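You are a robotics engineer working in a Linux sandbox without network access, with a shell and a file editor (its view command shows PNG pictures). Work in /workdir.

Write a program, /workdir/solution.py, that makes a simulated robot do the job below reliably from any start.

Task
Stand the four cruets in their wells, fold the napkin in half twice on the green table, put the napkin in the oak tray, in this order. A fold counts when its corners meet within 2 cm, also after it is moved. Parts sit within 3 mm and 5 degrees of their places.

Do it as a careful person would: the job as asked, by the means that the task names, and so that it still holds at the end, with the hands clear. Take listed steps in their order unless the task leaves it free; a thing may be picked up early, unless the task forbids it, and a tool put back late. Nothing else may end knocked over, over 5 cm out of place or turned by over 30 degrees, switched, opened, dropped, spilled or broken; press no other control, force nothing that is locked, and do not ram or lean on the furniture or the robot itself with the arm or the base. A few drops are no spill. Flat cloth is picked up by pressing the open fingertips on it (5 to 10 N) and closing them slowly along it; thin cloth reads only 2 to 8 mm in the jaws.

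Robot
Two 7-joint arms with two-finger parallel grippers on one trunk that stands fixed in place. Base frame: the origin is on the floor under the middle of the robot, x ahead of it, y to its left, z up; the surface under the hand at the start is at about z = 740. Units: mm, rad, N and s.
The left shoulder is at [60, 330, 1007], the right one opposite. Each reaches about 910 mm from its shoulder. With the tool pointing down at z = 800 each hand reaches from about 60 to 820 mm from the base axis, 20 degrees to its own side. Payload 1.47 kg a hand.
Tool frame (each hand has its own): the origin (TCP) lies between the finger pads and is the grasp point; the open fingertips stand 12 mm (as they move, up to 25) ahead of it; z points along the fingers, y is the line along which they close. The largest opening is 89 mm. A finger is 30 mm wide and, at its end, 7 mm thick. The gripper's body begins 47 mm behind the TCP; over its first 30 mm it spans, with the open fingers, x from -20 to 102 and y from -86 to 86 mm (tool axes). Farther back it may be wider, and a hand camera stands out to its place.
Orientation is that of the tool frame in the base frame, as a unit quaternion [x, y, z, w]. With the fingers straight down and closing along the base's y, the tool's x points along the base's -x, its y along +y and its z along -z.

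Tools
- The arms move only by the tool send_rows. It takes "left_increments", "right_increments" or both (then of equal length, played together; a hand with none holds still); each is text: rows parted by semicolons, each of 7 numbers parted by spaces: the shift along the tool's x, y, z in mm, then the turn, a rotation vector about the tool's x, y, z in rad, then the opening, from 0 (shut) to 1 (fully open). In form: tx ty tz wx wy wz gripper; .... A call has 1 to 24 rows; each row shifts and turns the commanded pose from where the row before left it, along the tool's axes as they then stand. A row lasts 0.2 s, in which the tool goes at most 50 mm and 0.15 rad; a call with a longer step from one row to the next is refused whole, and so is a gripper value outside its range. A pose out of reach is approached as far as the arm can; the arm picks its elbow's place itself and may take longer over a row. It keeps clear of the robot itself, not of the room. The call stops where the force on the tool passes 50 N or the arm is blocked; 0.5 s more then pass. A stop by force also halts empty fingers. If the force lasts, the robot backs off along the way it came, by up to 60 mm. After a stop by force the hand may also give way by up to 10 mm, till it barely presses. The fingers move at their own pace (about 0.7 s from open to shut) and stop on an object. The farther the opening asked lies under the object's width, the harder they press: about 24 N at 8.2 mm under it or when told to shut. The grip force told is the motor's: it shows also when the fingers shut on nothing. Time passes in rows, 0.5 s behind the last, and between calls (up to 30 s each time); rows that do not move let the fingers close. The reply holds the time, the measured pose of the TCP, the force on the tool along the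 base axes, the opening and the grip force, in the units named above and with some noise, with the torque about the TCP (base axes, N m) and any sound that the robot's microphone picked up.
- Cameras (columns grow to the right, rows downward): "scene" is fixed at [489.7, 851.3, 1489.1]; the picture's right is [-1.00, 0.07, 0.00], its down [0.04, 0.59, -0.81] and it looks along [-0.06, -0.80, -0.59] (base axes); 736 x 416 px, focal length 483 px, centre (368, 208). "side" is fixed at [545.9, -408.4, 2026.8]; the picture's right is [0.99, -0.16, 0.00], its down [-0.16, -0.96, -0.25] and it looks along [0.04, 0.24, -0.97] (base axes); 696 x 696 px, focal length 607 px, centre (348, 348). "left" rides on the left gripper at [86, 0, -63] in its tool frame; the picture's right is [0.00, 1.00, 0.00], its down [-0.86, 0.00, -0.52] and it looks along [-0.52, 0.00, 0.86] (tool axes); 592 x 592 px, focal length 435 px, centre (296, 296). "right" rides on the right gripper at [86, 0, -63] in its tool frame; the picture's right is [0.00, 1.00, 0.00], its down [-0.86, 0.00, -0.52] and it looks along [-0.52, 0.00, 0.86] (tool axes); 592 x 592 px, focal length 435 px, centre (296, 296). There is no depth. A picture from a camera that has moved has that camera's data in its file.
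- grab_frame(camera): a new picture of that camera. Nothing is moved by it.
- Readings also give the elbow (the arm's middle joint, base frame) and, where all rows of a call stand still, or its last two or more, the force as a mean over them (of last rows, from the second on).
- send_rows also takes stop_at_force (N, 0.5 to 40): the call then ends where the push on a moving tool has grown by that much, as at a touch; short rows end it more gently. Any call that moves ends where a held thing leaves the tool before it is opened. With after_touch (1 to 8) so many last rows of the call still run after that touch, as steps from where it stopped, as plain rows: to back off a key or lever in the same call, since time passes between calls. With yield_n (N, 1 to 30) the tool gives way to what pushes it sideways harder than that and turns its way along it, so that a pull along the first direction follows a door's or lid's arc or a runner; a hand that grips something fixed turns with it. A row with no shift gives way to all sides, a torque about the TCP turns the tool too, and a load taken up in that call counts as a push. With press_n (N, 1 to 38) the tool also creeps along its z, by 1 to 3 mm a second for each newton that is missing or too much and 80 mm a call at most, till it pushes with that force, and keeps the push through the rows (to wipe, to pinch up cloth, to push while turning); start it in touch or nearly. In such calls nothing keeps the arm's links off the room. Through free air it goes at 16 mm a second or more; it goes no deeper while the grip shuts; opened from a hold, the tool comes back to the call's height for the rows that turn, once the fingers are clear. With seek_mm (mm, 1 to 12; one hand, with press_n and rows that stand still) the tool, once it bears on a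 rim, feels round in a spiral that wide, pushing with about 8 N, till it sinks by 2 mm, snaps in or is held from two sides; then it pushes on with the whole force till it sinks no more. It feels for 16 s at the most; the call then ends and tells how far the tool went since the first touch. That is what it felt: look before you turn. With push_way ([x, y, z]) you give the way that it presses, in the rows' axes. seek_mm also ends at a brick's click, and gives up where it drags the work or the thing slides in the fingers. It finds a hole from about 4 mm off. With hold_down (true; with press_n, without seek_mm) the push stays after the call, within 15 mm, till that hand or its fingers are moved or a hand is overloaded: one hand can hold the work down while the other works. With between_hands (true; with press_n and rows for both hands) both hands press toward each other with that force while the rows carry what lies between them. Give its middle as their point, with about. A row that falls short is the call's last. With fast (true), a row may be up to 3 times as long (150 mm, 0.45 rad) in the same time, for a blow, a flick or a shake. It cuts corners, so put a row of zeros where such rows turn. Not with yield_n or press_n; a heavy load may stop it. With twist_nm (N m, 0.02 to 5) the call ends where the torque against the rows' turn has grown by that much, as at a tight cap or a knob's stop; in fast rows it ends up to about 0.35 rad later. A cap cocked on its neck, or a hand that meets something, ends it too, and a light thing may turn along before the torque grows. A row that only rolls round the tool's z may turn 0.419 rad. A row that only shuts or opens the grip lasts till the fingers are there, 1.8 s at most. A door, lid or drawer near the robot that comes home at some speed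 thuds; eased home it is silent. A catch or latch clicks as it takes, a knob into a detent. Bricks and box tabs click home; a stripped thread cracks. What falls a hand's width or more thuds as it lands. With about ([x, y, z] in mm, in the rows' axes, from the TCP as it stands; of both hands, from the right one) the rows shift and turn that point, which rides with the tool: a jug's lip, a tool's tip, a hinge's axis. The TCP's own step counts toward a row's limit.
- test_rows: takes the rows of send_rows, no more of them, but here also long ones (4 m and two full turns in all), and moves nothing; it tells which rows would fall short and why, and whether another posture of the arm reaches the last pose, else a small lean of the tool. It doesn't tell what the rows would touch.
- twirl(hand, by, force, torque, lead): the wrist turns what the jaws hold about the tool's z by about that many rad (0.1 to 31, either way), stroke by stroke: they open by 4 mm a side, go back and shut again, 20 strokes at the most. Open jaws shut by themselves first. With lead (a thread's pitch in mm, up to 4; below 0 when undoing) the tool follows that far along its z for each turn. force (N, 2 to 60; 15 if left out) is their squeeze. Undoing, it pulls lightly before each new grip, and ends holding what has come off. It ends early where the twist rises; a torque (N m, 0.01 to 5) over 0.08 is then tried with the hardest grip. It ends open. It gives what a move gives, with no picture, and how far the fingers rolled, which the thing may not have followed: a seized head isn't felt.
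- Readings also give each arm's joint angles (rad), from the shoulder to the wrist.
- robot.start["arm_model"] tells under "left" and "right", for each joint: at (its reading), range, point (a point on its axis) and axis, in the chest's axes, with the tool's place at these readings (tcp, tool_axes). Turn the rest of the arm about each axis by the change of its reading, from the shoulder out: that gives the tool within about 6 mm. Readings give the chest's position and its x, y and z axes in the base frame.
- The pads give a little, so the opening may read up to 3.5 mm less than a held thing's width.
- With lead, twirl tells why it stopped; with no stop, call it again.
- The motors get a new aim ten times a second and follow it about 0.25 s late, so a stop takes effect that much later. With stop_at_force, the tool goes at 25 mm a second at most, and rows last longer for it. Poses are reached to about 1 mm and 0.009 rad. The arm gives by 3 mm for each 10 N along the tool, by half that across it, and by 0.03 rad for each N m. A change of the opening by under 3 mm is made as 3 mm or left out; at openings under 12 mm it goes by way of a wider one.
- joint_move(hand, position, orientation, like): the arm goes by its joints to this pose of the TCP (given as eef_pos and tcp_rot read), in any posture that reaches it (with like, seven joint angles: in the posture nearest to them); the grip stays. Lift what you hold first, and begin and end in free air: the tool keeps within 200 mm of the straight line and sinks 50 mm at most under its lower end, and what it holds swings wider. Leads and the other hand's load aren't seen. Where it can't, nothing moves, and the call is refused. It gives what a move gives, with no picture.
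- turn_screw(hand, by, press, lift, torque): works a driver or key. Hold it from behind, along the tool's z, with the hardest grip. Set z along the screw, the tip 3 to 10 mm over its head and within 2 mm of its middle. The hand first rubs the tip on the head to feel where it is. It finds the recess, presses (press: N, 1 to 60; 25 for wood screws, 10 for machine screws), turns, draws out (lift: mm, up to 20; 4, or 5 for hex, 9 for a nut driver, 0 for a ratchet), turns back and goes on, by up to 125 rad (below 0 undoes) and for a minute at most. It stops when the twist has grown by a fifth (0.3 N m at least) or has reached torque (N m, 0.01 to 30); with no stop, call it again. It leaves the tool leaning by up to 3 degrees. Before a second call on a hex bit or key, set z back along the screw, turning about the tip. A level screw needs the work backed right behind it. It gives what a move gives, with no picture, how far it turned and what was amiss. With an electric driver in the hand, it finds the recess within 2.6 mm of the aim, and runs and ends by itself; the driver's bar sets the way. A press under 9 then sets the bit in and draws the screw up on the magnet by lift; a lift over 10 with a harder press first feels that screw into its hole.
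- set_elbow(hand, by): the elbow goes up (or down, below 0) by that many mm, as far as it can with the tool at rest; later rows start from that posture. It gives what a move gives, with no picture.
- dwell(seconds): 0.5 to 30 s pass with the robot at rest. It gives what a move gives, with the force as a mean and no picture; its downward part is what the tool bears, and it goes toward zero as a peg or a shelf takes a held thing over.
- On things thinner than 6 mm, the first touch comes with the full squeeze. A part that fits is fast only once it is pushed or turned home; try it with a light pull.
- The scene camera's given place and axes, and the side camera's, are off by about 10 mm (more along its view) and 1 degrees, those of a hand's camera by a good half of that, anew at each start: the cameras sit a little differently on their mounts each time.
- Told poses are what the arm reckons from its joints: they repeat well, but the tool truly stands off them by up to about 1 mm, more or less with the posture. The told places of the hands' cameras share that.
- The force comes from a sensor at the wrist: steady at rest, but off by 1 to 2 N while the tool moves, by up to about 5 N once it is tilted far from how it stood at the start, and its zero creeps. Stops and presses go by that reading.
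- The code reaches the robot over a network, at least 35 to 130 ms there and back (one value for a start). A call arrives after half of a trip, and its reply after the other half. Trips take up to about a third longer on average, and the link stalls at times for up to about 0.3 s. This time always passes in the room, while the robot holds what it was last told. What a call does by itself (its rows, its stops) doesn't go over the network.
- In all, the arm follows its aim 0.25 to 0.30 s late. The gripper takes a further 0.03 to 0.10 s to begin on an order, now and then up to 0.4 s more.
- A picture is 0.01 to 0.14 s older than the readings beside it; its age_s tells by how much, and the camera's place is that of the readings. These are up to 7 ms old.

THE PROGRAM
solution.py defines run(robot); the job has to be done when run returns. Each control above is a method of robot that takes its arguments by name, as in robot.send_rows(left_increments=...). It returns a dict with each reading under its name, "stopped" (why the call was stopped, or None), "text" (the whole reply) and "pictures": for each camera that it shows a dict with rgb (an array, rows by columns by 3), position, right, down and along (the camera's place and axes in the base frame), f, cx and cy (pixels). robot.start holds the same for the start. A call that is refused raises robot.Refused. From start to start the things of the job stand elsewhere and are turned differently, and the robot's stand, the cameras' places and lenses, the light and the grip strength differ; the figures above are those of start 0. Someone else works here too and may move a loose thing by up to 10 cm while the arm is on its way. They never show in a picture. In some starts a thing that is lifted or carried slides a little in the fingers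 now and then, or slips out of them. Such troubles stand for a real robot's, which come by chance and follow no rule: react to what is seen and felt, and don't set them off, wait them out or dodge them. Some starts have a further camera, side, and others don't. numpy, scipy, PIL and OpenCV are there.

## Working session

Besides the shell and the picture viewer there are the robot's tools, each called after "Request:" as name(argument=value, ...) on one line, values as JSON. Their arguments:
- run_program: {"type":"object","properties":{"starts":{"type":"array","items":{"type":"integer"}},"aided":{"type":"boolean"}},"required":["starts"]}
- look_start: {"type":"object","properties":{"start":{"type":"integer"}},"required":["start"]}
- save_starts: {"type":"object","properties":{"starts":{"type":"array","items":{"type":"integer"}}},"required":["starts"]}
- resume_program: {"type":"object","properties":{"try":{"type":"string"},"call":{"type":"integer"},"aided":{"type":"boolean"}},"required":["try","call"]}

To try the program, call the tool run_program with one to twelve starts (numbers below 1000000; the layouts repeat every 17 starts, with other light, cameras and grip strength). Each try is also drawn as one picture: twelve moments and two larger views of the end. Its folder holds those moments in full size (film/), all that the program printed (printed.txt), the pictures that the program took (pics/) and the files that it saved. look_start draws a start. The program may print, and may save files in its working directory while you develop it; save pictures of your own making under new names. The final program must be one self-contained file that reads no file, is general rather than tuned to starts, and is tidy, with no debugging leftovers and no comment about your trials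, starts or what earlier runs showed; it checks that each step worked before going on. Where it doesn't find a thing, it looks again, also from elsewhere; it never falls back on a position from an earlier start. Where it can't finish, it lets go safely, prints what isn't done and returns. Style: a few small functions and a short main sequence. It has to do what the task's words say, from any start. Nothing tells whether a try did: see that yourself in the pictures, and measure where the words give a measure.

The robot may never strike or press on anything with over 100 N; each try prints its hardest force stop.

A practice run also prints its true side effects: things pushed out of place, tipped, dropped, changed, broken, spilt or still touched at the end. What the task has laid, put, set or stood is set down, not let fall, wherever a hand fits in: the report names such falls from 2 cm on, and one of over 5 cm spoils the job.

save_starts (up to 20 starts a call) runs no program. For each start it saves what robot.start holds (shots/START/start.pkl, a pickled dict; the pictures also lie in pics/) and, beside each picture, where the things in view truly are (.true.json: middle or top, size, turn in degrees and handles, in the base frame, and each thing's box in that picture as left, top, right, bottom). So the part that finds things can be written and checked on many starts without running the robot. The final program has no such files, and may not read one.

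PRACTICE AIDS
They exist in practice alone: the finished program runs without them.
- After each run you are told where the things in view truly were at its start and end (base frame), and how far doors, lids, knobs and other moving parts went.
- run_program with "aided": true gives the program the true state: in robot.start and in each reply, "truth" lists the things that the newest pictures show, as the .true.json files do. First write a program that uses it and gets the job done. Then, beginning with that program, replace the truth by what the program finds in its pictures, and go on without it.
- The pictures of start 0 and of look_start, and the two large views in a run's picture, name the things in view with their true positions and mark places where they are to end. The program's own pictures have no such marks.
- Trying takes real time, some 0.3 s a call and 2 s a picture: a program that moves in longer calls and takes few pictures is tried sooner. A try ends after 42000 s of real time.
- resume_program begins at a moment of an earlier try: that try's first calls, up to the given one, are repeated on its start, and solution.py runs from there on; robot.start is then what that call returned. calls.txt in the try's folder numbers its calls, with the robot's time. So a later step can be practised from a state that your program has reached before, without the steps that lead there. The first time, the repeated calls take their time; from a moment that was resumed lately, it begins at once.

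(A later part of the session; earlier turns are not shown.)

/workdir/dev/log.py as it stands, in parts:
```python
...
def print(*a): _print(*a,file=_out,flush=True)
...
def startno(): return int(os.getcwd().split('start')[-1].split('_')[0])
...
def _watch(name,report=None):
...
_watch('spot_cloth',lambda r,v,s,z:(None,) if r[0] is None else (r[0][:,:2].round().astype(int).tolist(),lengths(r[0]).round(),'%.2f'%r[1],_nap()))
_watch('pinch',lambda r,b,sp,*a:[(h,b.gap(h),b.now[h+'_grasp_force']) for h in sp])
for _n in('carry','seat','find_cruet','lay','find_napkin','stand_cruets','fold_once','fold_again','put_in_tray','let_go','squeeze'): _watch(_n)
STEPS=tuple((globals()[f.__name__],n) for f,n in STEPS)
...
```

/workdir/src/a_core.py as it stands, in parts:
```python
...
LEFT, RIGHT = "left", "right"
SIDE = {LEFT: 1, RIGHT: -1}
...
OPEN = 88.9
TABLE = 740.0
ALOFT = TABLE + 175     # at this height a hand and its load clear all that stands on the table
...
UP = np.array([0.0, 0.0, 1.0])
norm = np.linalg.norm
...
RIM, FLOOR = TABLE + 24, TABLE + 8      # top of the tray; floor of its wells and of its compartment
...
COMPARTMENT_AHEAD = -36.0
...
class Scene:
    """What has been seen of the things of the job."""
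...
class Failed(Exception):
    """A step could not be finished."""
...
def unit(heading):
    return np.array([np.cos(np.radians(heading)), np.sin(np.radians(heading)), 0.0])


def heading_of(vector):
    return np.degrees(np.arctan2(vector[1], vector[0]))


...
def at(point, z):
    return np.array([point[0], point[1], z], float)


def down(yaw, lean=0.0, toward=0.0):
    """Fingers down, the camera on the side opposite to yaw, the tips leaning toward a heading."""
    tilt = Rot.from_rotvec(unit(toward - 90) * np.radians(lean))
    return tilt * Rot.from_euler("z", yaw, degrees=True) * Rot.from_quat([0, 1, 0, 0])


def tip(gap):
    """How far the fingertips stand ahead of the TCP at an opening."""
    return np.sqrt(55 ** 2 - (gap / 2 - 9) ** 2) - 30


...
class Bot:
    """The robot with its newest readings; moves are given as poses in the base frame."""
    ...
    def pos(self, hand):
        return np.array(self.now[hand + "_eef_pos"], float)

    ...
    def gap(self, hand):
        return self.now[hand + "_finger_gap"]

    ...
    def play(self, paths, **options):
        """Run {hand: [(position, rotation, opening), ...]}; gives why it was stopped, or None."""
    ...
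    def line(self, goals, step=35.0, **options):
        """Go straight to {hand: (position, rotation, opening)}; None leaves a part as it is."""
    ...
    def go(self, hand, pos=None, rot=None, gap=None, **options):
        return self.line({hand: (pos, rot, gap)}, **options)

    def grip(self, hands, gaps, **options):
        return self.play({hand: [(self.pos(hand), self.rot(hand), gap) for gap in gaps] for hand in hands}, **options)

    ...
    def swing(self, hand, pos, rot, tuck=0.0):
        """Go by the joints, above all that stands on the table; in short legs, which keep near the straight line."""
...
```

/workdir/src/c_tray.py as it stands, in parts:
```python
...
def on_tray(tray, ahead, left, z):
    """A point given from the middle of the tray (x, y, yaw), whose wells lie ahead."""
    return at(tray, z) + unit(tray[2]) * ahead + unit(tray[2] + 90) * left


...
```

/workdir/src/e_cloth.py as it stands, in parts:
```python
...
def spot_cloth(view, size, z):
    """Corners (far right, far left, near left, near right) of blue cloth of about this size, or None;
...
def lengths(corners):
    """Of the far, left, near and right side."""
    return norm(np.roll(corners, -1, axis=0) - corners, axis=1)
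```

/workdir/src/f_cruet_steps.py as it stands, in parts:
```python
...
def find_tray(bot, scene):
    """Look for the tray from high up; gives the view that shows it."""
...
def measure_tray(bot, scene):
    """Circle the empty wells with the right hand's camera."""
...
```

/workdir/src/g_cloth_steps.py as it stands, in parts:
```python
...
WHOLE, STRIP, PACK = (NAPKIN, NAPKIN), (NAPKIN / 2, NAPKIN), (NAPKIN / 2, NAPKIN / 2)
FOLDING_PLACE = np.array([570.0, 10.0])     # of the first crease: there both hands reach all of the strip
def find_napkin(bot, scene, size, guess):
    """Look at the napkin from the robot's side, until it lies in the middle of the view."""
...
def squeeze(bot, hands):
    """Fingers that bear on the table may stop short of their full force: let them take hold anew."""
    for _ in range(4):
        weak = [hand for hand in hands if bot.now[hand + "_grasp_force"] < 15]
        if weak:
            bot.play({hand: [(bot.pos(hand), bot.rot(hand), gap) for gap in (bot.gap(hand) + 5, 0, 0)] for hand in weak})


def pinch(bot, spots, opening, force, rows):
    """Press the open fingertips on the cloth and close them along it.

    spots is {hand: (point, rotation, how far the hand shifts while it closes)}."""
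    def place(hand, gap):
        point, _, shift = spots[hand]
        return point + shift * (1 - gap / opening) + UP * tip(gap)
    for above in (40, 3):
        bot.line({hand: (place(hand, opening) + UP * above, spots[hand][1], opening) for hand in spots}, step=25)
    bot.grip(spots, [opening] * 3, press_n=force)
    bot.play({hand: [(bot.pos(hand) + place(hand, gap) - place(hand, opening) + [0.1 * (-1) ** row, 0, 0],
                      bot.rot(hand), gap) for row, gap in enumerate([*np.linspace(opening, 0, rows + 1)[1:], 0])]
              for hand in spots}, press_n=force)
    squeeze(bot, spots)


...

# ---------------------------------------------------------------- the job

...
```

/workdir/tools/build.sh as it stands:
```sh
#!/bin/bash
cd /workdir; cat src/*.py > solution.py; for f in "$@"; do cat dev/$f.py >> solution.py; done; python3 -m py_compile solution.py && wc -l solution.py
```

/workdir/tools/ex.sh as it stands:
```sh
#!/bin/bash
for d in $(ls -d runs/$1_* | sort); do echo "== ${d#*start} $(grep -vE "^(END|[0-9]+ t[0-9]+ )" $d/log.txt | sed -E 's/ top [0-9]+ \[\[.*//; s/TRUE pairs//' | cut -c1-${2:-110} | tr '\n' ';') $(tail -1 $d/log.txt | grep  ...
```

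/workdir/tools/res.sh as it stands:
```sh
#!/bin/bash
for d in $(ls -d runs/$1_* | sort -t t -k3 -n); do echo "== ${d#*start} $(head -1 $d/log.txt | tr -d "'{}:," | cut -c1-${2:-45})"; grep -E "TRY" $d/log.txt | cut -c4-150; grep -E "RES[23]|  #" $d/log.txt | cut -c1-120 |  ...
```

```bash
cd /workdir; tools/ex.sh 016
```

```text
== 2468 V tf 0 tilt 8 c 3;PINCH [(2.1, 27.7), (2.1, 28.1)] [2.1, 2.1];26  2 2 all 340;PINCH [(2.7, 28.1), (6.1, 2.9)] [2.7, 2.1]; 2 13 all 308;laid [2.7, 2.1];54  77 95 all 107; [[483, 119], [494, 158], [412, 110], [412, 89]]
== 2490 V tf 10 tilt 8 c 3;PINCH [(2.2, 27.7), (2.2, 27.6)] [2.2, 2.2];26  2 3 all 339;PINCH [(4.7, 6.3), (7.2, 5.2)] [2.9, 3.6]; 2 2 all 305;laid [2.9, 3.6];  # 45 90.7 [] ['left hand out of reach, approached as far as the arm can: row 2 (row 2: the arm is stretched;;  # 46 91.8 [] ['left hand out of reach, approached as far as the arm can: row 2 (row 2: the arm is stretched;;56  10 2 all 11; [[422, 121], [421, 122], [420, 121], [420, 111]]
== 2513 V tf 0 tilt 14 c 3;PINCH [(2.0, 22.0), (2.0, 22.6)] [2.0, 2.0];26  1 3 all 339;PINCH [(3.6, 21.7), (8.5, 2.6)] [3.6, 4.0]; 2 3 all 305;laid [3.6, 4.0];52  9 2 all 9; [[424, 123], [423, 124], [421, 123], [421, 115]]
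== 2520 V tf 10 tilt 14 c 3;PINCH [(2.0, 27.9), (2.0, 28.1)] [2.0, 2.0];25  4 4 all 341;PINCH [(2.9, 28.5), (6.4, 8.7)] [2.9, 4.0]; 2 4 all 306;laid [2.9, 4.0];  # 43 85.9 [] ['left hand out of reach, approached as far as the arm can: row 2 (row 2: the arm is stretched;;  # 44 87.3 [] ['left hand out of reach, approached as far as the arm can: row 2 (row 2: the arm is stretched;;54  11 3 all 13; [[422, 119], [423, 120], [420, 121], [417, 109]]
== 2541 V tf 0 tilt 8 c 7;PINCH [(2.0, 27.8), (2.0, 28.1)] [2.0, 2.0];26  1 3 all 338;PINCH [(2.9, 22.9), (4.9, 3.0)] [2.9, 2.0]; 3 4 all 307;laid [3.2, 2.0];54  99 103 all 119; [[509, 124], [510, 165], [419, 117], [415, 93]]
== 2564 V tf 10 tilt 8 c 7;PINCH [(2.0, 20.7), (3.2, 3.6)] [2.0, 2.0];25  3 2 all 339;PINCH [(8.4, 3.8), (8.4, 4.1)] [3.2, 4.3]; 2 2 all 304;laid [3.2, 4.3];  # 44 94.8 [] ['left hand out of reach, approached as far as the arm can: row 2 (row 2: the arm is stretched;;  # 45 96.0 [] ['left hand out of reach, approached as far as the arm can: row 1 (row 1: the arm is stretched;;55  11 3 all 12; [[423, 121], [423, 122], [421, 120], [419, 111]]
== 2571 V tf 0 tilt 14 c 7;PINCH [(1.9, 27.7), (1.9, 28.0)] [1.9, 1.9];26  4 4 all 340;PINCH [(7.7, 3.3), (4.3, 17.5)] [2.9, 4.3]; 2 4 all 300;laid [2.9, 4.3];54  14 5 all 16; [[418, 118], [420, 119], [415, 118], [413, 105]]
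== 2587 V tf 10 tilt 14 c 7;PINCH [(2.2, 20.8), (2.2, 20.5)] [2.2, 2.2];26  3 2 all 340;PINCH [(3.6, 20.5), (6.8, 3.9)] [3.6, 2.9]; 5 39 all 312;laid [3.6, 2.5];  # 46 89.8 [] ['left hand out of reach, approached as far as the arm can: row 2 (row 2: the arm is stretched;;  # 47 91.0 [] ['left hand out of reach, approached as far as the arm can: row 1 (row 1: the arm is stretched;;56  87 100 all 104; [[487, 156], [481, 157], [399, 100], [417, 104]]
== 2615 V tf 0 tilt 8 c 12;PINCH [(2.0, 28.0), (2.0, 28.3)] [2.0, 2.0];25  3 3 all 339;PINCH [(2.9, 27.8), (2.0, 24.5)] [2.9, 2.0]; 3 9 all 307;laid [2.9, 2.0];51  103 108 all 160; [[477, 130], [521, 167], [423, 122], [394, 69]]
== 2622 V tf 10 tilt 8 c 12;PINCH [(2.4, 8.7), (2.4, 4.3)] [2.0, 2.0];25  3 5 all 339;PINCH [(2.7, 27.6), (2.4, 28.3)] [2.7, 2.4]; 2 4 all 297;laid [3.2, 2.4];  # 42 75.8 [] ['left hand out of reach, approached as far as the arm can: row 3 (row 3: the arm is stretched;;  # 43 77.2 [] ['left hand out of reach, approached as far as the arm can: row 2 (row 2: the arm is stretched;;52  13 5 all 18; [[422, 122], [425, 126], [421, 124], [416, 110]]
== 2638 V tf 0 tilt 14 c 12;PINCH [(2.1, 22.6), (2.1, 23.1)] [2.1, 2.1];25  2 2 all 339;PINCH [(2.9, 22.7), (2.5, 20.0)] [2.9, 2.5]; 1 7 all 298;laid [2.9, 2.9];50  14 12 all 22; [[421, 123], [426, 129], [416, 122], [415, 110]]
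== 2660 V tf 10 tilt 14 c 12;PINCH [(2.0, 28.2), (2.0, 27.6)] [2.0, 2.0];24  2 3 all 339;PINCH [(6.1, 6.1), (2.7, 25.9)] [2.7, 2.7]; 1 4 all 292;laid [3.1, 2.7];  # 43 100.9 [] ['left hand out of reach, approached as far as the arm can: row 3 (row 3: the arm is stretched;  # 44 102.1 [] ['left hand out of reach, approached as far as the arm can: row 1 (row 1: the arm is stretched;53  12 2 all 14; [[421, 124], [420, 127], [420, 125], [417, 113]]
```

```bash
cd /workdir; tools/res.sh 011 50 2>/dev/null | cut -c1-140 | head -75
```

```text
== 1368 w2 134 steps 1 force 14 op2 50 back 5 lean2 15 d3 
 dt 6 gap [5.4, 2.0] [2.7, 2.0] dy [31 14 30 34] dx [-14   5  -8 -13] top 763.0 before 339 338
 dt 6 gap [5.1, 5.4] [2.4, 2.0] dy [19  5  9 19] dx [ 1 14  9  2] top 763.0 before 333 316
 dt 6 gap [5.1, 3.7] [2.4, 3.7] dy [19 15 31 20] dx [ -2  -5 -16  -2] top 766.0 before 326 306
 dt 6 gap [4.8, 4.1] [2.7, 4.1] dy [21 18 21 21] dx [ 0  0 -3  0] top 763.0 before 330 294
  # 24 67.5 ['stopped in row 1 (left hand): the held thing left the tool; the commanded pose is now the measured one'];RES2 pairs R 12 L 45 
== 1386 w2 134 steps 3 force 14 op2 50 back 5 lean2 15 d3 
 dt 3 gap [3.2, 4.0] [3.2, 4.0] dy [23 16 16 24] dx [-3  7  7 -2] top 759.0 before 338 337
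 dt 7 gap [4.5, 7.2] [2.8, 4.5] dy [19 14 15 19] dx [ 1  9 10  2] top 761.0 before 336 334
 dt 7 gap [4.0, 4.5] [2.8, 4.5] dy [20 13 15 20] dx [-1  7  5 -1] top 760.0 before 334 331
RES2 pairs R 8 L 2 all 10;RES3 pairs R 4 L 1 all 6 [-80.2  86.5 750. ];
== 1408 w2 134 steps 9 force 14 op2 50 back 5 lean2 15 d3 
 dt 8 gap [5.3, 6.4] [2.9, 2.0] dy [19  1 18 23] dx [-6 19  3 -7] top 763.0 before 339 337
 dt 9 gap [2.9, 7.7] [2.9, 3.5] dy [17 17 17 16] dx [ 7  9 11  8] top 765.0 before 338 313
 dt 9 gap [5.5, 3.3] [2.9, 3.3] dy [21 17 15 20] dx [-3 10 11 -2] top 765.0 before 337 315
RES2 pairs R 11 L 5 all 32;RES3 pairs R 5 L 26 all 27 [-81.5  82.5 750.2];
== 1413 w2 134 steps 1 force 19 op2 50 back 5 lean2 15 d3 
 dt 6 gap [3.6, 3.6] [2.9, 3.6] dy [22 15 15 27] dx [-7  9  9 -7] top 761.0 before 335 334
 dt 6 gap [5.2, 4.3] [2.9, 4.3] dy [24 11 15 22] dx [-5 11  9 -3] top 760.0 before 332 327
 dt 6 gap [6.5, 4.0] [2.3, 4.0] dy [21 11 12 20] dx [-3  9  8 -2] top 760.0 before 331 325
 dt 6 gap [5.2, 4.9] [2.3, 4.9] dy [21 15 15 22] dx [-1 14 16  0] top 761.0 before 332 327
  # 33 82.0 ['stopped in row 1 (right hand): the held thing left the tool; the commanded pose is now the measured one'];RES2 pairs R 8 L 6 a
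== 1436 w2 134 steps 3 force 19 op2 50 back 5 lean2 15 d3 
 dt 7 gap [2.9, 4.5] [2.9, 4.5] dy [27 14 14 29] dx [-8 12 12 -7] top 761.0 before 339 337
 dt 7 gap [3.2, 4.5] [3.2, 4.5] dy [30 17 25 30] dx [-8  3 -2 -8] top 763.0 before 326 323
 dt 7 gap [6.4, 11.5] [2.9, 11.5] dy [25 15 14 25] dx [-4  7  8 -3] top 763.0 before 322 311
  # 23 56.1 ['stopped in row 1 (left hand): the held thing left the tool; the commanded pose is now the measured one'];  # 30 73.2 ['stopped
== 1454 w2 134 steps 9 force 19 op2 50 back 5 lean2 15 d3 
 dt 1 gap [36.8, 38.8] [2.8, 4.0] dy [25 14 13 26] dx [-8 14 14 -8] top 761.0 before 339 337
 dt 8 gap [5.6, 3.6] [3.2, 3.6] dy [28 17 18 28] dx [-8  8  7 -6] top 761.0 before 333 330
 dt 9 gap [5.6, 3.6] [2.8, 3.6] dy [29 17 20 30] dx [-8  4  4 -8] top 763.0 before 329 325
  # 20 37.3 ['stopped in row 2 (right hand): the held thing left the tool; the commanded pose is now the measured one'];RES2 pairs R 12 L 2 
== 1476 w2 134 steps 1 force 14 op2 55 back 5 lean2 15 d3 
 dt 2 gap [2.9, 4.0] [2.9, 4.0] dy [23 17 17 24] dx [-3  7  8 -3] top 759.0 before 339 338
 dt 6 gap [4.3, 4.9] [3.2, 3.6] dy [20 16 16 19] dx [ 2 10 10  2] top 765.0 before 331 329
 dt 6 gap [5.2, 3.6] [2.9, 3.6] dy [34 24 30 35] dx [-9  4  2 -9] top 768.0 before 333 332
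  # 23 50.2 ['stopped in row 1 (left hand): the held thing left the tool; the commanded pose is now the measured one'];RES2 pairs R 12 L 1 a
== 1481 w2 134 steps 3 force 14 op2 55 back 5 lean2 15 d3 
 dt 7 gap [3.6, 2.8] [2.8, 2.0] dy [19  3 35 25] dx [-6 17 -8 -7] top 763.0 before 335 335
 dt 3 gap [3.2, 3.6] [3.2, 3.6] dy [27 17 11 34] dx [ 0  9 12 -2] top 766.0 before 336 309
 dt 3 gap [11.6, 12.4] [11.6, 12.4] dy [24 17 14 25] dx [-3  8  9 -1] top 763.0 before 335 306
  # 31 61.9 ['stopped in row 1 (right hand): the held thing left the tool; the commanded pose is now the measured one'];RES2 pairs R 180 L 2
== 1504 w2 134 steps 9 force 14 op2 55 back 5 lean2 15 d3 
 dt 8 gap [10.8, 8.4] [10.8, 4.3] dy [16 17 17 18] dx [6 7 9 7] top 761.0 before 322 338
 dt 9 gap [2.9, 7.7] [2.4, 4.8] dy [22 20 32 22] dx [3 6 1 3] top 761.0 before 319 333
 dt 9 gap [10.8, 6.7] [10.8, 2.9] dy [18 20 27 18] dx [1 8 2 0] top 763.0 before 318 325
  # 25 75.4 ['stopped in row 1 (right hand): the held thing left the tool; the commanded pose is now the measured one'];RES2 pairs R 11 L 22
== 1522 w2 134 steps 1 force 19 op2 55 back 5 lean2 15 d3 
 dt 3 gap [3.1, 4.7] [3.1, 3.9] dy [23 13 12 25] dx [-4 14 15 -3] top 758.0 before 339 338
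 dt 6 gap [3.5, 4.7] [2.7, 3.5] dy [25 18 22 38] dx [ -7  14  16 -13] top 765.0 before 337 335
 dt 3 gap [2.7, 13.3] [2.7, 13.3] dy [25 16 17 25] dx [-1 16 16  1] top 765.0 before 333 317
RES2 pairs R 79 L 82 all 122;
== 1544 w2 134 steps 3 force 19 op2 55 back 5 lean2 15 d3 
 dt 8 gap [4.0, 3.6] [2.7, 3.6] dy [25 16 17 27] dx [ 4 11 10  6] top 766.0 before 339 338
 dt 3 gap [2.7, 3.1] [2.7, 3.1] dy [28 14 14 34] dx [-1 14 15 -5] top 766.0 before 334 330
 dt 7 gap [11.1, 12.4] [11.1, 12.4] dy [22 14 15 28] dx [-1 10 10 -1] top 762.0 before 331 321
  # 24 65.3 ['stopped in row 1 (right hand): the held thing left the tool; the commanded pose is now the measured one'];  # 31 79.3 ['stoppe
== 1549 w2 134 steps 9 force 19 op2 55 back 5 lean2 15 d3 
 dt 14 gap [2.7, 8.2] [2.7, 4.1] dy [19 12 16 23] dx [ 5 20 18  5] top 765.0 before 335 336
 dt 9 gap [6.1, 8.8] [2.7, 3.7] dy [19 16 17 37] dx [ -5  17  21 -13] top 766.0 before 337 331
 dt 9 gap [7.5, 12.2] [2.4, 12.2] dy [24 18 21 29] dx [-4 12 13 -4] top 765.0 before 336 319
 dt 9 gap [4.4, 2.7] [2.4, 2.7] dy [24 21 23 42] dx [-1 12 12 -6] top 770.0 before 334 311
  # 41 115.6 ['stopped in row 1 (right hand): the held thing left the tool; the commanded pose is now the measured one'];RES2 pairs R 56 L 4
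```

```bash
cd /workdir; python3 - <<'E'
p='src/g_cloth_steps.py'; s=open(p).read()
a=s.index('def pinch(bot'); b=s.index('# ---------------------------------------------------------------- the job')
s=s[:a]+'''def pinch(bot, spots, opening, force, rows, least):
    """Press the open fingertips on the cloth and close them along it; tells whether they hold enough of it.

    spots is {hand: (point, rotation, how far the hand shifts while it closes)}, least is {hand: thickness}."""
    def place(hand, gap):
        point, rot, shift = spots[hand]
        return point + shift * (1 - gap / opening) - rot.apply([0, 0, tip(gap)])
    for above in (40, 3):
        bot.line({hand: (place(hand, opening) + UP * above, spots[hand][1], opening) for hand in spots}, step=25)
    bot.grip(spots, [opening] * 3, press_n=force)
    bot.play({hand: [(bot.pos(hand) + place(hand, gap) - place(hand, opening) + [0.1 * (-1) ** row, 0, 0],
                      bot.rot(hand), gap) for row, gap in enumerate([*np.linspace(opening, 0, rows + 1)[1:], 0])]
              for hand in spots}, press_n=force)
    squeeze(bot, spots)
    if all(least[hand] <= bot.gap(hand) < 9 for hand in spots):
        return True
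    release(bot, spots, UP * 40)
    return False


def release(bot, hands, away):
    """Open the fingers, draw them off the cloth and lift them."""
    for _ in range(2):
        if not bot.line({hand: (bot.pos(hand) + UP * 3, None, 24) for hand in hands}):
            break
    bot.line({hand: (bot.pos(hand) + away, None, 24) for hand in hands}, step=30)
    bot.line({hand: (at(bot.pos(hand), ALOFT), None, OPEN) for hand in hands})


def lay(bot, ends, rots, heading, lean):
    """Lift the cloth by its middle line so that it hangs doubled, draw it down on the table and let go."""
    paths = {hand: [] for hand in ends}
    for t in np.linspace(0, 1, 13):
        ahead, height = (np.interp(t, [0, 0.4, 0.92, 1], way) for way in ([-235, -135, -14, 0], [162, 140, 15, 10]))
        trailing = Rot.from_rotvec(unit(heading + 90) * np.radians(lean * max(0, t - 0.3) / 0.7))
        for hand, end in ends.items():
            rot = trailing * rots[hand]
            paths[hand].append((end + unit(heading) * ahead + UP * height - rot.apply([0, 0, 25]), rot, 0))
    bot.line({hand: (bot.pos(hand) + UP * 176, None, None) for hand in ends}, step=30)
    bot.line({hand: (path[0][0] + UP * 14, path[0][1], None) for hand, path in paths.items()}, step=30)
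    bot.play(paths)
    release(bot, ends, UP * 60 + unit(heading) * 35)


def lay_strip(bot, scene, doubled):
    """Take the napkin at both ends of its middle line, or of the crease that is there, and lay it down as a strip."""
    far_right, far_left, near_left, near_right = scene.napkin
    left, right = (far_left, far_right) if doubled else ((far_left + near_left) / 2, (far_right + near_right) / 2)
    yaw = heading_of(left - right) - 90
    shift = -unit(yaw) * 23 * doubled
    spots = {hand: (at(end - unit(yaw + 90 * SIDE[hand]) * 24 + shift * INNER, TABLE), down(yaw + 90 * SIDE[hand]), shift)
             for hand, end in ((RIGHT, right), (LEFT, left))}
    for hand, (point, rot, _) in spots.items():
        bot.swing(hand, at(point, ALOFT), rot)
    if not pinch(bot, spots, 46, 6, 10, {LEFT: 1.0, RIGHT: 1.0}):
        return False
    crease = at(np.maximum(FOLDING_PLACE, scene.tray[:2] + [30, 330]) + shift[:2] / 2, TABLE)
    lay(bot, {hand: crease + [0, 145 * SIDE[hand], 0] for hand in SIDE}, {LEFT: down(90), RIGHT: down(-90)}, 0, 25)
    scene.napkin = np.array([crease - [65, 0, 0]] * 4)
    return True
INNER=0.2
EDGE=1.5
PRESS=12


def is_neat(bot, scene, size):
    """Where the corners do not meet, the outline is crooked or not the size of the folded napkin."""
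    share = find_napkin(bot, scene, size, scene.napkin.mean(axis=0))
    return share > 0.6 and np.abs(lengths(scene.napkin) - np.tile(size[::-1], 2) + 2).max() < 12


def straighten_strip(bot, scene):
    for _ in range(3):
        lay_strip(bot, scene, True)
        if is_neat(bot, scene, STRIP):
            return
    raise Failed("the corners of the first fold do not meet")


def fold_once(bot, scene):
    middle = on_tray(scene.tray, 20, 360, TABLE)
    for _ in range(4):
        find_napkin(bot, scene, WHOLE, middle)
        if lay_strip(bot, scene, False):
            return is_neat(bot, scene, STRIP) or straighten_strip(bot, scene)
    raise Failed("the fingers get no hold of the napkin")


def lay_pack(bot, scene):
    """Take the strip across its middle and lay it down doubled.

    On the open edge the fingertips lean and bear with their corners, so that they gather the lower layer too."""
    far_right, far_left, near_left, near_right = scene.napkin
    yaw = heading_of(far_left + near_left - far_right - near_right) - 90
    middle, half = scene.napkin.mean(axis=0), np.mean(lengths(scene.napkin)[1::2]) / 2
    far, near = middle + unit(yaw) * (half - 18), middle - unit(yaw) * (half - 14.5 - EDGE) + UP * 2.5
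    spots = {LEFT: (far, down(yaw + 180), 0), RIGHT: (near, down(yaw, 14, yaw), 0)}
    bot.swing(LEFT, far + [30, 200, 190], down(yaw + 180), -180)
    bot.swing(RIGHT, near + UP * 130, down(yaw), -35)
    bot.go(LEFT, far + UP * 130)
    held = pinch(bot, spots, 48, PRESS, 6, {LEFT: 2.25, RIGHT: 3.2})
    if held:
        ends = {hand: at(middle + [(norm(far - near) / 2 + 1) * SIDE[hand], -40, 0], TABLE) for hand in SIDE}
        lay(bot, ends, {LEFT: down(180), RIGHT: down(0, 14, 0)}, -90, 15)
        scene.napkin = scene.napkin + [0, 30, 0]
    bot.go(LEFT, bot.pos(LEFT) + [0, 350, 30])
    return held


def fold_again(bot, scene):
    for _ in range(6):
        if lay_pack(bot, scene):
            if is_neat(bot, scene, PACK):
                return
            raise Failed("the corners of the second fold do not meet")
        find_napkin(bot, scene, STRIP, scene.napkin.mean(axis=0))
        straighten_strip(bot, scene)
    raise Failed("the fingers do not get hold of both layers of the napkin")


def take_pack(bot, scene):
    """The right hand takes the folded napkin by its last crease, and lifts that a little."""
    for _ in range(4):
        far_right, far_left, near_left, near_right = scene.napkin
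        inward = unit(heading_of(far_right - near_right) + 90)
        point, rot = at((far_right + near_right) / 2 + inward * 5, TABLE + 4), down(heading_of(inward) + 90)
        bot.swing(RIGHT, at(point, ALOFT), rot, 120)
        if pinch(bot, {RIGHT: (point, rot, inward * 25)}, 50, 12, 10, {RIGHT: 2.6}):
            bot.go(RIGHT, at(bot.pos(RIGHT) - inward * 10, TABLE + 50), step=20)
            return
        find_napkin(bot, scene, PACK, scene.napkin.mean(axis=0))
    raise Failed("the fingers get no hold of the folded napkin")


def put_in_tray(bot, scene):
    """Draw the folded napkin over the rim and into the compartment."""
    find_tray(bot, scene)
    take_pack(bot, scene)
    for left, z in ((190, TABLE + 90), (60, TABLE + 90), (-62, TABLE + 50)):
        bot.go(RIGHT, on_tray(scene.tray, COMPARTMENT_AHEAD, left, z), down(scene.tray[2] + 180), step=20)
    onward = unit(scene.tray[2] - 90)
    bot.go(RIGHT, bot.pos(RIGHT) + onward * 10, None, 30, step=5)
    bot.go(RIGHT, bot.pos(RIGHT) + onward * 15 + UP * 40, step=10)
    bot.go(RIGHT, on_tray(scene.tray, 20, 100, ALOFT), None, OPEN, step=30)
    corners, _ = spot_cloth(find_tray(bot, scene), PACK, FLOOR + 4)
    if corners is None or norm(corners.mean(axis=0) - on_tray(scene.tray, COMPARTMENT_AHEAD, 0, FLOOR)) > 35:
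        raise Failed("the napkin does not lie in the compartment")


'''+s[b:]
open(p,'w').write(s)
p='dev/log.py'; s=open(p).read()
s=s.replace("_watch('pinch',lambda r,b,sp,*a:[(h,b.gap(h),b.now[h+'_grasp_force']) for h in sp])","_watch('squeeze',lambda r,b,sp,*a:[(h[0],b.gap(h),b.now[h+'_grasp_force']) for h in sp]); _watch('is_neat',lambda r,*a:(r,))")
s=s.replace("'let_go','squeeze')","'let_go','pinch','release','lay_strip','lay_pack','take_pack')")
open(p,'w').write(s)
E
cat > dev/e11.py <<'E'


def _run(robot):
    global INNER,EDGE,PRESS
    k=startno()//17-160
    INNER=[0.0,0.3][k%2]; PRESS=[10,15][k//2%2]; first=[12,12,1.5][k//4]
    print('V inner',INNER,'press',PRESS,'first edge',first)
    bot,scene=Bot(robot),Scene(); measure_tray(bot,scene); fold_once(bot,scene)
    EDGE=first
    if not lay_pack(bot,scene):
        EDGE=1.5; find_napkin(bot, scene, STRIP, scene.napkin.mean(axis=0)); straighten_strip(bot,scene); fold_again(bot,scene)
    else: is_neat(bot,scene,PACK)
E
tools/build.sh log e11; python3 -c "
L=[3,8,14,4]
print([17*(160+k)+L[(k+k//4)%4] for k in range(12)])"
```

```text
1071 solution.py
[2723, 2745, 2768, 2775, 2796, 2819, 2826, 2842, 2870, 2877, 2893, 2915]
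```

Request:
run_program(starts=[2723,2745,2768,2775,2796,2819,2826,2842,2870,2877,2893,2915], aided=true)

```text
start 2723: the program ran to its end; ended at 140 s after 73 calls; force stops 0; side effects: none; picture: runs/017_start2723/film.png
truly, at the start (base frame, mm): salt shaker middle [350.0, 285.0, 771.0], turned 160.0 degrees; pepper shaker middle [638.0, 226.0, 773.0], turned -82.0 degrees; vinegar cruet middle [701.0, 211.0, 785.0], turned -20.0 degrees; oil cruet middle [471.0, 261.0, 785.0], turned -67.0 degrees; napkin middle [494.0, -27.0, 741.0], its own corners [[690.0, -162.0, 741.0], [627.0, 168.0, 741.0], [298.0, 106.0, 741.0], [356.0, -219.0, 741.0]], 100% lying open; green table top [695.0, -83.0, 740.0], turned 90.0 degrees; oak tray top [474.0, -380.0, 748.0], turned 90.0 degrees; oak tray middle [510.0, -380.0, 752.0], turned -90.0 degrees
truly, at the end (base frame, mm): salt shaker middle [350.0, 285.0, 771.0], turned 160.0 degrees; pepper shaker middle [638.0, 226.0, 773.0], turned -82.0 degrees; vinegar cruet middle [701.0, 211.0, 785.0], turned -20.0 degrees; oil cruet middle [471.0, 261.0, 785.0], turned -67.0 degrees; napkin middle [498.0, 40.0, 742.0], its own corners [[421.0, 122.0, 741.0], [420.0, 123.0, 742.0], [417.0, 122.0, 743.0], [417.0, 114.0, 741.0]], 26% lying open; green table top [695.0, -83.0, 740.0], turned 90.0 degrees; oak tray top [474.0, -380.0, 748.0], turned 90.0 degrees

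start 2745: the program ran to its end; ended at 324 s after 178 calls; force stops 0; side effects: none; picture: runs/017_start2745/film.png
truly, at the start (base frame, mm): salt shaker middle [315.0, 330.0, 771.0], turned -113.0 degrees; pepper shaker middle [484.0, 406.0, 773.0], turned 5.0 degrees; vinegar cruet middle [437.0, 273.0, 785.0], turned 61.0 degrees; oil cruet middle [549.0, 380.0, 785.0], turned -164.0 degrees; napkin middle [428.0, 4.0, 741.0], its own corners [[613.0, -146.0, 741.0], [577.0, 188.0, 741.0], [243.0, 152.0, 741.0], [275.0, -177.0, 741.0]], 100% lying open; green table top [595.0, -33.0, 740.0], turned 90.0 degrees; oak tray top [374.0, -330.0, 748.0], turned 90.0 degrees; oak tray middle [410.0, -330.0, 752.0], turned -90.0 degrees; tray leaflet middle [802.0, -276.0, 873.0], turned -79.0 degrees
truly, at the end (base frame, mm): salt shaker middle [315.0, 330.0, 771.0], turned -113.0 degrees; pepper shaker middle [484.0, 406.0, 773.0], turned 5.0 degrees; vinegar cruet middle [437.0, 273.0, 785.0], turned 61.0 degrees; oil cruet middle [549.0, 380.0, 785.0], turned -164.0 degrees; napkin middle [469.0, 27.0, 742.0], its own corners [[372.0, -127.0, 741.0], [412.0, 202.0, 741.0], [408.0, 196.0, 741.0], [372.0, -125.0, 742.0]], 49% lying open; green table top [595.0, -33.0, 740.0], turned 90.0 degrees; oak tray top [374.0, -330.0, 748.0], turned 90.0 degrees

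start 2768: the program ran to its end; ended at 124 s after 72 calls; force stops 0; side effects: none; picture: runs/017_start2768/film.png
truly, at the start (base frame, mm): salt shaker middle [550.0, 281.0, 771.0], turned -129.0 degrees; pepper shaker middle [653.0, 342.0, 773.0], turned 91.0 degrees; vinegar cruet middle [408.0, 330.0, 785.0], turned 124.0 degrees; oil cruet middle [737.0, 279.0, 785.0], turned -90.0 degrees; napkin middle [521.0, 6.0, 741.0], its own corners [[701.0, -150.0, 741.0], [675.0, 186.0, 741.0], [341.0, 160.0, 741.0], [363.0, -170.0, 741.0]], 100% lying open; green table top [695.0, -33.0, 740.0], turned 90.0 degrees; oak tray top [474.0, -330.0, 748.0], turned 90.0 degrees; oak tray middle [510.0, -330.0, 752.0], turned -90.0 degrees
truly, at the end (base frame, mm): salt shaker middle [550.0, 281.0, 771.0], turned -129.0 degrees; pepper shaker middle [653.0, 342.0, 773.0], turned 91.0 degrees; vinegar cruet middle [408.0, 330.0, 785.0], turned 124.0 degrees; oil cruet middle [737.0, 279.0, 785.0], turned -90.0 degrees; napkin middle [497.0, 42.0, 742.0], its own corners [[419.0, 124.0, 741.0], [417.0, 125.0, 742.0], [415.0, 124.0, 742.0], [417.0, 116.0, 741.0]], 26% lying open; green table top [695.0, -33.0, 740.0], turned 90.0 degrees; oak tray top [474.0, -330.0, 748.0], turned 90.0 degrees

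start 2775: the program ran to its end; ended at 156 s after 80 calls; force stops 0; side effects: none; picture: runs/017_start2775/film.png
truly, at the start (base frame, mm): salt shaker middle [575.0, 254.0, 771.0], turned 114.0 degrees; pepper shaker middle [456.0, 369.0, 773.0], turned 58.0 degrees; vinegar cruet middle [428.0, 229.0, 785.0], turned -125.0 degrees; oil cruet middle [605.0, 356.0, 785.0], turned -62.0 degrees; napkin middle [563.0, 6.0, 741.0], its own corners [[766.0, -120.0, 741.0], [689.0, 204.0, 741.0], [362.0, 130.0, 741.0], [434.0, -193.0, 741.0]], 100% lying open; green table top [745.0, -33.0, 740.0], turned 90.0 degrees; oak tray top [524.0, -330.0, 748.0], turned 90.0 degrees; oak tray middle [560.0, -330.0, 752.0], turned -90.0 degrees
truly, at the end (base frame, mm): salt shaker middle [575.0, 254.0, 771.0], turned 114.0 degrees; pepper shaker middle [456.0, 369.0, 773.0], turned 58.0 degrees; vinegar cruet middle [428.0, 229.0, 785.0], turned -125.0 degrees; oil cruet middle [605.0, 356.0, 785.0], turned -62.0 degrees; napkin middle [516.0, 38.0, 742.0], its own corners [[437.0, 119.0, 741.0], [436.0, 119.0, 742.0], [433.0, 119.0, 743.0], [433.0, 110.0, 741.0]], 27% lying open; green table top [745.0, -33.0, 740.0], turned 90.0 degrees; oak tray top [524.0, -330.0, 748.0], turned 90.0 degrees

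start 2796: the program ran to its end; ended at 334 s after 193 calls; force stops 0; side effects: none; picture: runs/017_start2796/film.png
truly, at the start (base frame, mm): salt shaker middle [315.0, 330.0, 771.0], turned -113.0 degrees; pepper shaker middle [484.0, 406.0, 773.0], turned 5.0 degrees; vinegar cruet middle [437.0, 273.0, 785.0], turned 61.0 degrees; oil cruet middle [549.0, 380.0, 785.0], turned -164.0 degrees; napkin middle [428.0, 4.0, 741.0], its own corners [[613.0, -146.0, 741.0], [577.0, 188.0, 741.0], [243.0, 152.0, 741.0], [275.0, -177.0, 741.0]], 100% lying open; green table top [595.0, -33.0, 740.0], turned 90.0 degrees; oak tray top [374.0, -330.0, 748.0], turned 90.0 degrees; oak tray middle [410.0, -330.0, 752.0], turned -90.0 degrees; tray leaflet middle [802.0, -276.0, 873.0], turned -79.0 degrees
truly, at the end (base frame, mm): salt shaker middle [315.0, 330.0, 771.0], turned -113.0 degrees; pepper shaker middle [484.0, 406.0, 773.0], turned 5.0 degrees; vinegar cruet middle [437.0, 273.0, 785.0], turned 61.0 degrees; oil cruet middle [549.0, 380.0, 785.0], turned -164.0 degrees; napkin middle [505.0, 12.0, 742.0], its own corners [[418.0, -146.0, 741.0], [437.0, 179.0, 741.0], [433.0, 177.0, 741.0], [420.0, -146.0, 742.0]], 49% lying open; green table top [595.0, -33.0, 740.0], turned 90.0 degrees; oak tray top [374.0, -330.0, 748.0], turned 90.0 degrees

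start 2819: the program ran to its end; ended at 407 s after 230 calls; force stops 0; side effects: none; picture: runs/017_start2819/film.png
truly, at the start (base frame, mm): salt shaker middle [550.0, 281.0, 771.0], turned -129.0 degrees; pepper shaker middle [653.0, 342.0, 773.0], turned 91.0 degrees; vinegar cruet middle [408.0, 330.0, 785.0], turned 123.0 degrees; oil cruet middle [737.0, 279.0, 785.0], turned -90.0 degrees; napkin middle [521.0, 6.0, 741.0], its own corners [[701.0, -150.0, 741.0], [675.0, 186.0, 741.0], [341.0, 160.0, 741.0], [363.0, -171.0, 741.0]], 100% lying open; green table top [695.0, -33.0, 740.0], turned 90.0 degrees; oak tray top [474.0, -330.0, 748.0], turned 90.0 degrees; oak tray middle [510.0, -330.0, 752.0], turned -90.0 degrees
truly, at the end (base frame, mm): salt shaker middle [550.0, 281.0, 771.0], turned -129.0 degrees; pepper shaker middle [653.0, 342.0, 773.0], turned 91.0 degrees; vinegar cruet middle [408.0, 330.0, 785.0], turned 123.0 degrees; oil cruet middle [737.0, 279.0, 785.0], turned -90.0 degrees; napkin middle [461.0, 12.0, 742.0], its own corners [[381.0, -143.0, 741.0], [371.0, 166.0, 741.0], [369.0, 159.0, 741.0], [384.0, -144.0, 741.0]], 48% lying open; green table top [695.0, -33.0, 740.0], turned 90.0 degrees; oak tray top [474.0, -330.0, 748.0], turned 90.0 degrees

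start 2826: the program ran to its end; ended at 139 s after 81 calls; force stops 0; side effects: none; picture: runs/017_start2826/film.png
truly, at the start (base frame, mm): salt shaker middle [575.0, 254.0, 771.0], turned 114.0 degrees; pepper shaker middle [456.0, 369.0, 773.0], turned 58.0 degrees; vinegar cruet middle [428.0, 229.0, 785.0], turned -125.0 degrees; oil cruet middle [605.0, 356.0, 785.0], turned -62.0 degrees; napkin middle [563.0, 6.0, 741.0], its own corners [[766.0, -120.0, 741.0], [689.0, 204.0, 741.0], [362.0, 130.0, 741.0], [434.0, -193.0, 741.0]], 100% lying open; green table top [745.0, -33.0, 740.0], turned 90.0 degrees; oak tray top [524.0, -330.0, 748.0], turned 90.0 degrees; oak tray middle [560.0, -330.0, 752.0], turned -90.0 degrees
truly, at the end (base frame, mm): salt shaker middle [575.0, 254.0, 771.0], turned 114.0 degrees; pepper shaker middle [456.0, 369.0, 773.0], turned 58.0 degrees; vinegar cruet middle [428.0, 229.0, 785.0], turned -125.0 degrees; oil cruet middle [605.0, 356.0, 785.0], turned -62.0 degrees; napkin middle [519.0, 41.0, 742.0], its own corners [[441.0, 123.0, 741.0], [440.0, 122.0, 742.0], [436.0, 120.0, 742.0], [439.0, 116.0, 741.0]], 26% lying open; green table top [745.0, -33.0, 740.0], turned 90.0 degrees; oak tray top [524.0, -330.0, 748.0], turned 90.0 degrees

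start 2842: the program ran to its end; ended at 154 s after 77 calls; force stops 0; side effects: none; picture: runs/017_start2842/film.png
truly, at the start (base frame, mm): salt shaker middle [350.0, 285.0, 771.0], turned 160.0 degrees; pepper shaker middle [638.0, 226.0, 773.0], turned -82.0 degrees; vinegar cruet middle [702.0, 211.0, 785.0], turned -20.0 degrees; oil cruet middle [471.0, 261.0, 785.0], turned -67.0 degrees; napkin middle [494.0, -27.0, 741.0], its own corners [[690.0, -162.0, 741.0], [627.0, 168.0, 741.0], [298.0, 106.0, 741.0], [356.0, -219.0, 741.0]], 100% lying open; green table top [695.0, -83.0, 740.0], turned 90.0 degrees; oak tray top [474.0, -380.0, 748.0], turned 90.0 degrees; oak tray middle [510.0, -380.0, 752.0], turned -90.0 degrees
truly, at the end (base frame, mm): salt shaker middle [350.0, 285.0, 771.0], turned 160.0 degrees; pepper shaker middle [638.0, 226.0, 773.0], turned -82.0 degrees; vinegar cruet middle [702.0, 211.0, 785.0], turned -20.0 degrees; oil cruet middle [471.0, 261.0, 785.0], turned -67.0 degrees; napkin middle [495.0, 38.0, 742.0], its own corners [[417.0, 120.0, 741.0], [416.0, 121.0, 742.0], [415.0, 121.0, 743.0], [413.0, 110.0, 741.0]], 26% lying open; green table top [695.0, -83.0, 740.0], turned 90.0 degrees; oak tray top [474.0, -380.0, 748.0], turned 90.0 degrees

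start 2870: the program ran to its end; ended at 133 s after 76 calls; force stops 0; side effects: none; picture: runs/017_start2870/film.png
truly, at the start (base frame, mm): salt shaker middle [550.0, 281.0, 771.0], turned -129.0 degrees; pepper shaker middle [653.0, 342.0, 773.0], turned 91.0 degrees; vinegar cruet middle [408.0, 330.0, 785.0], turned 123.0 degrees; oil cruet middle [737.0, 279.0, 785.0], turned -90.0 degrees; napkin middle [521.0, 6.0, 741.0], its own corners [[701.0, -150.0, 741.0], [675.0, 186.0, 741.0], [341.0, 160.0, 741.0], [363.0, -171.0, 741.0]], 100% lying open; green table top [695.0, -33.0, 740.0], turned 90.0 degrees; oak tray top [474.0, -330.0, 748.0], turned 90.0 degrees; oak tray middle [510.0, -330.0, 752.0], turned -90.0 degrees; tray leaflet middle [840.0, -302.0, 873.0], turned -93.0 degrees
truly, at the end (base frame, mm): salt shaker middle [550.0, 281.0, 771.0], turned -129.0 degrees; pepper shaker middle [653.0, 342.0, 773.0], turned 91.0 degrees; vinegar cruet middle [408.0, 330.0, 785.0], turned 123.0 degrees; oil cruet middle [737.0, 279.0, 785.0], turned -90.0 degrees; napkin middle [502.0, 38.0, 742.0], its own corners [[425.0, 121.0, 741.0], [424.0, 122.0, 742.0], [421.0, 122.0, 743.0], [421.0, 110.0, 741.0]], 26% lying open; green table top [695.0, -33.0, 740.0], turned 90.0 degrees; oak tray top [474.0, -330.0, 748.0], turned 90.0 degrees

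start 2877: the program ran to its end; ended at 137 s after 79 calls; force stops 0; side effects: none; picture: runs/017_start2877/film.png
truly, at the start (base frame, mm): salt shaker middle [575.0, 254.0, 771.0], turned 114.0 degrees; pepper shaker middle [456.0, 369.0, 773.0], turned 58.0 degrees; vinegar cruet middle [427.0, 229.0, 785.0], turned -125.0 degrees; oil cruet middle [605.0, 356.0, 785.0], turned -62.0 degrees; napkin middle [563.0, 6.0, 741.0], its own corners [[766.0, -120.0, 741.0], [689.0, 205.0, 741.0], [362.0, 130.0, 741.0], [435.0, -193.0, 741.0]], 100% lying open; green table top [745.0, -33.0, 740.0], turned 90.0 degrees; oak tray top [524.0, -330.0, 748.0], turned 90.0 degrees; oak tray middle [560.0, -330.0, 752.0], turned -90.0 degrees
truly, at the end (base frame, mm): salt shaker middle [575.0, 254.0, 771.0], turned 114.0 degrees; pepper shaker middle [456.0, 369.0, 773.0], turned 58.0 degrees; vinegar cruet middle [427.0, 229.0, 785.0], turned -125.0 degrees; oil cruet middle [605.0, 356.0, 785.0], turned -62.0 degrees; napkin middle [522.0, 41.0, 742.0], its own corners [[445.0, 124.0, 742.0], [447.0, 124.0, 742.0], [444.0, 125.0, 743.0], [441.0, 116.0, 741.0]], 25% lying open; green table top [745.0, -33.0, 740.0], turned 90.0 degrees; oak tray top [524.0, -330.0, 748.0], turned 90.0 degrees

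start 2893: the program ran to its end; ended at 134 s after 74 calls; force stops 0; side effects: none; picture: runs/017_start2893/film.png
truly, at the start (base frame, mm): salt shaker middle [350.0, 285.0, 771.0], turned 160.0 degrees; pepper shaker middle [638.0, 226.0, 773.0], turned -82.0 degrees; vinegar cruet middle [701.0, 211.0, 785.0], turned -20.0 degrees; oil cruet middle [471.0, 261.0, 785.0], turned -67.0 degrees; napkin middle [494.0, -27.0, 741.0], its own corners [[690.0, -162.0, 741.0], [627.0, 168.0, 741.0], [298.0, 106.0, 741.0], [356.0, -219.0, 741.0]], 100% lying open; green table top [695.0, -83.0, 740.0], turned 90.0 degrees; oak tray top [474.0, -380.0, 748.0], turned 90.0 degrees; oak tray middle [510.0, -380.0, 752.0], turned -90.0 degrees
truly, at the end (base frame, mm): salt shaker middle [350.0, 285.0, 771.0], turned 160.0 degrees; pepper shaker middle [638.0, 226.0, 773.0], turned -82.0 degrees; vinegar cruet middle [701.0, 211.0, 785.0], turned -20.0 degrees; oil cruet middle [471.0, 261.0, 785.0], turned -67.0 degrees; napkin middle [501.0, 40.0, 742.0], its own corners [[423.0, 122.0, 741.0], [422.0, 124.0, 742.0], [421.0, 123.0, 743.0], [418.0, 112.0, 741.0]], 25% lying open; green table top [695.0, -83.0, 740.0], turned 90.0 degrees; oak tray top [474.0, -380.0, 748.0], turned 90.0 degrees

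start 2915: the program ran to its end; ended at 142 s after 76 calls; force stops 0; side effects: none; picture: runs/017_start2915/film.png
truly, at the start (base frame, mm): salt shaker middle [315.0, 330.0, 771.0], turned -113.0 degrees; pepper shaker middle [484.0, 406.0, 773.0], turned 5.0 degrees; vinegar cruet middle [437.0, 273.0, 785.0], turned 61.0 degrees; oil cruet middle [549.0, 379.0, 785.0], turned -164.0 degrees; napkin middle [428.0, 4.0, 741.0], its own corners [[613.0, -146.0, 741.0], [577.0, 188.0, 741.0], [243.0, 152.0, 741.0], [275.0, -177.0, 741.0]], 100% lying open; green table top [595.0, -33.0, 740.0], turned 90.0 degrees; oak tray top [374.0, -330.0, 748.0], turned 90.0 degrees; oak tray middle [410.0, -330.0, 752.0], turned -90.0 degrees
truly, at the end (base frame, mm): salt shaker middle [315.0, 330.0, 771.0], turned -113.0 degrees; pepper shaker middle [484.0, 406.0, 773.0], turned 5.0 degrees; vinegar cruet middle [437.0, 273.0, 785.0], turned 61.0 degrees; oil cruet middle [549.0, 379.0, 785.0], turned -164.0 degrees; napkin middle [500.0, 37.0, 742.0], its own corners [[422.0, 118.0, 741.0], [420.0, 120.0, 742.0], [418.0, 119.0, 743.0], [418.0, 109.0, 741.0]], 27% lying open; green table top [595.0, -33.0, 740.0], turned 90.0 degrees; oak tray top [374.0, -330.0, 748.0], turned 90.0 degrees
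```

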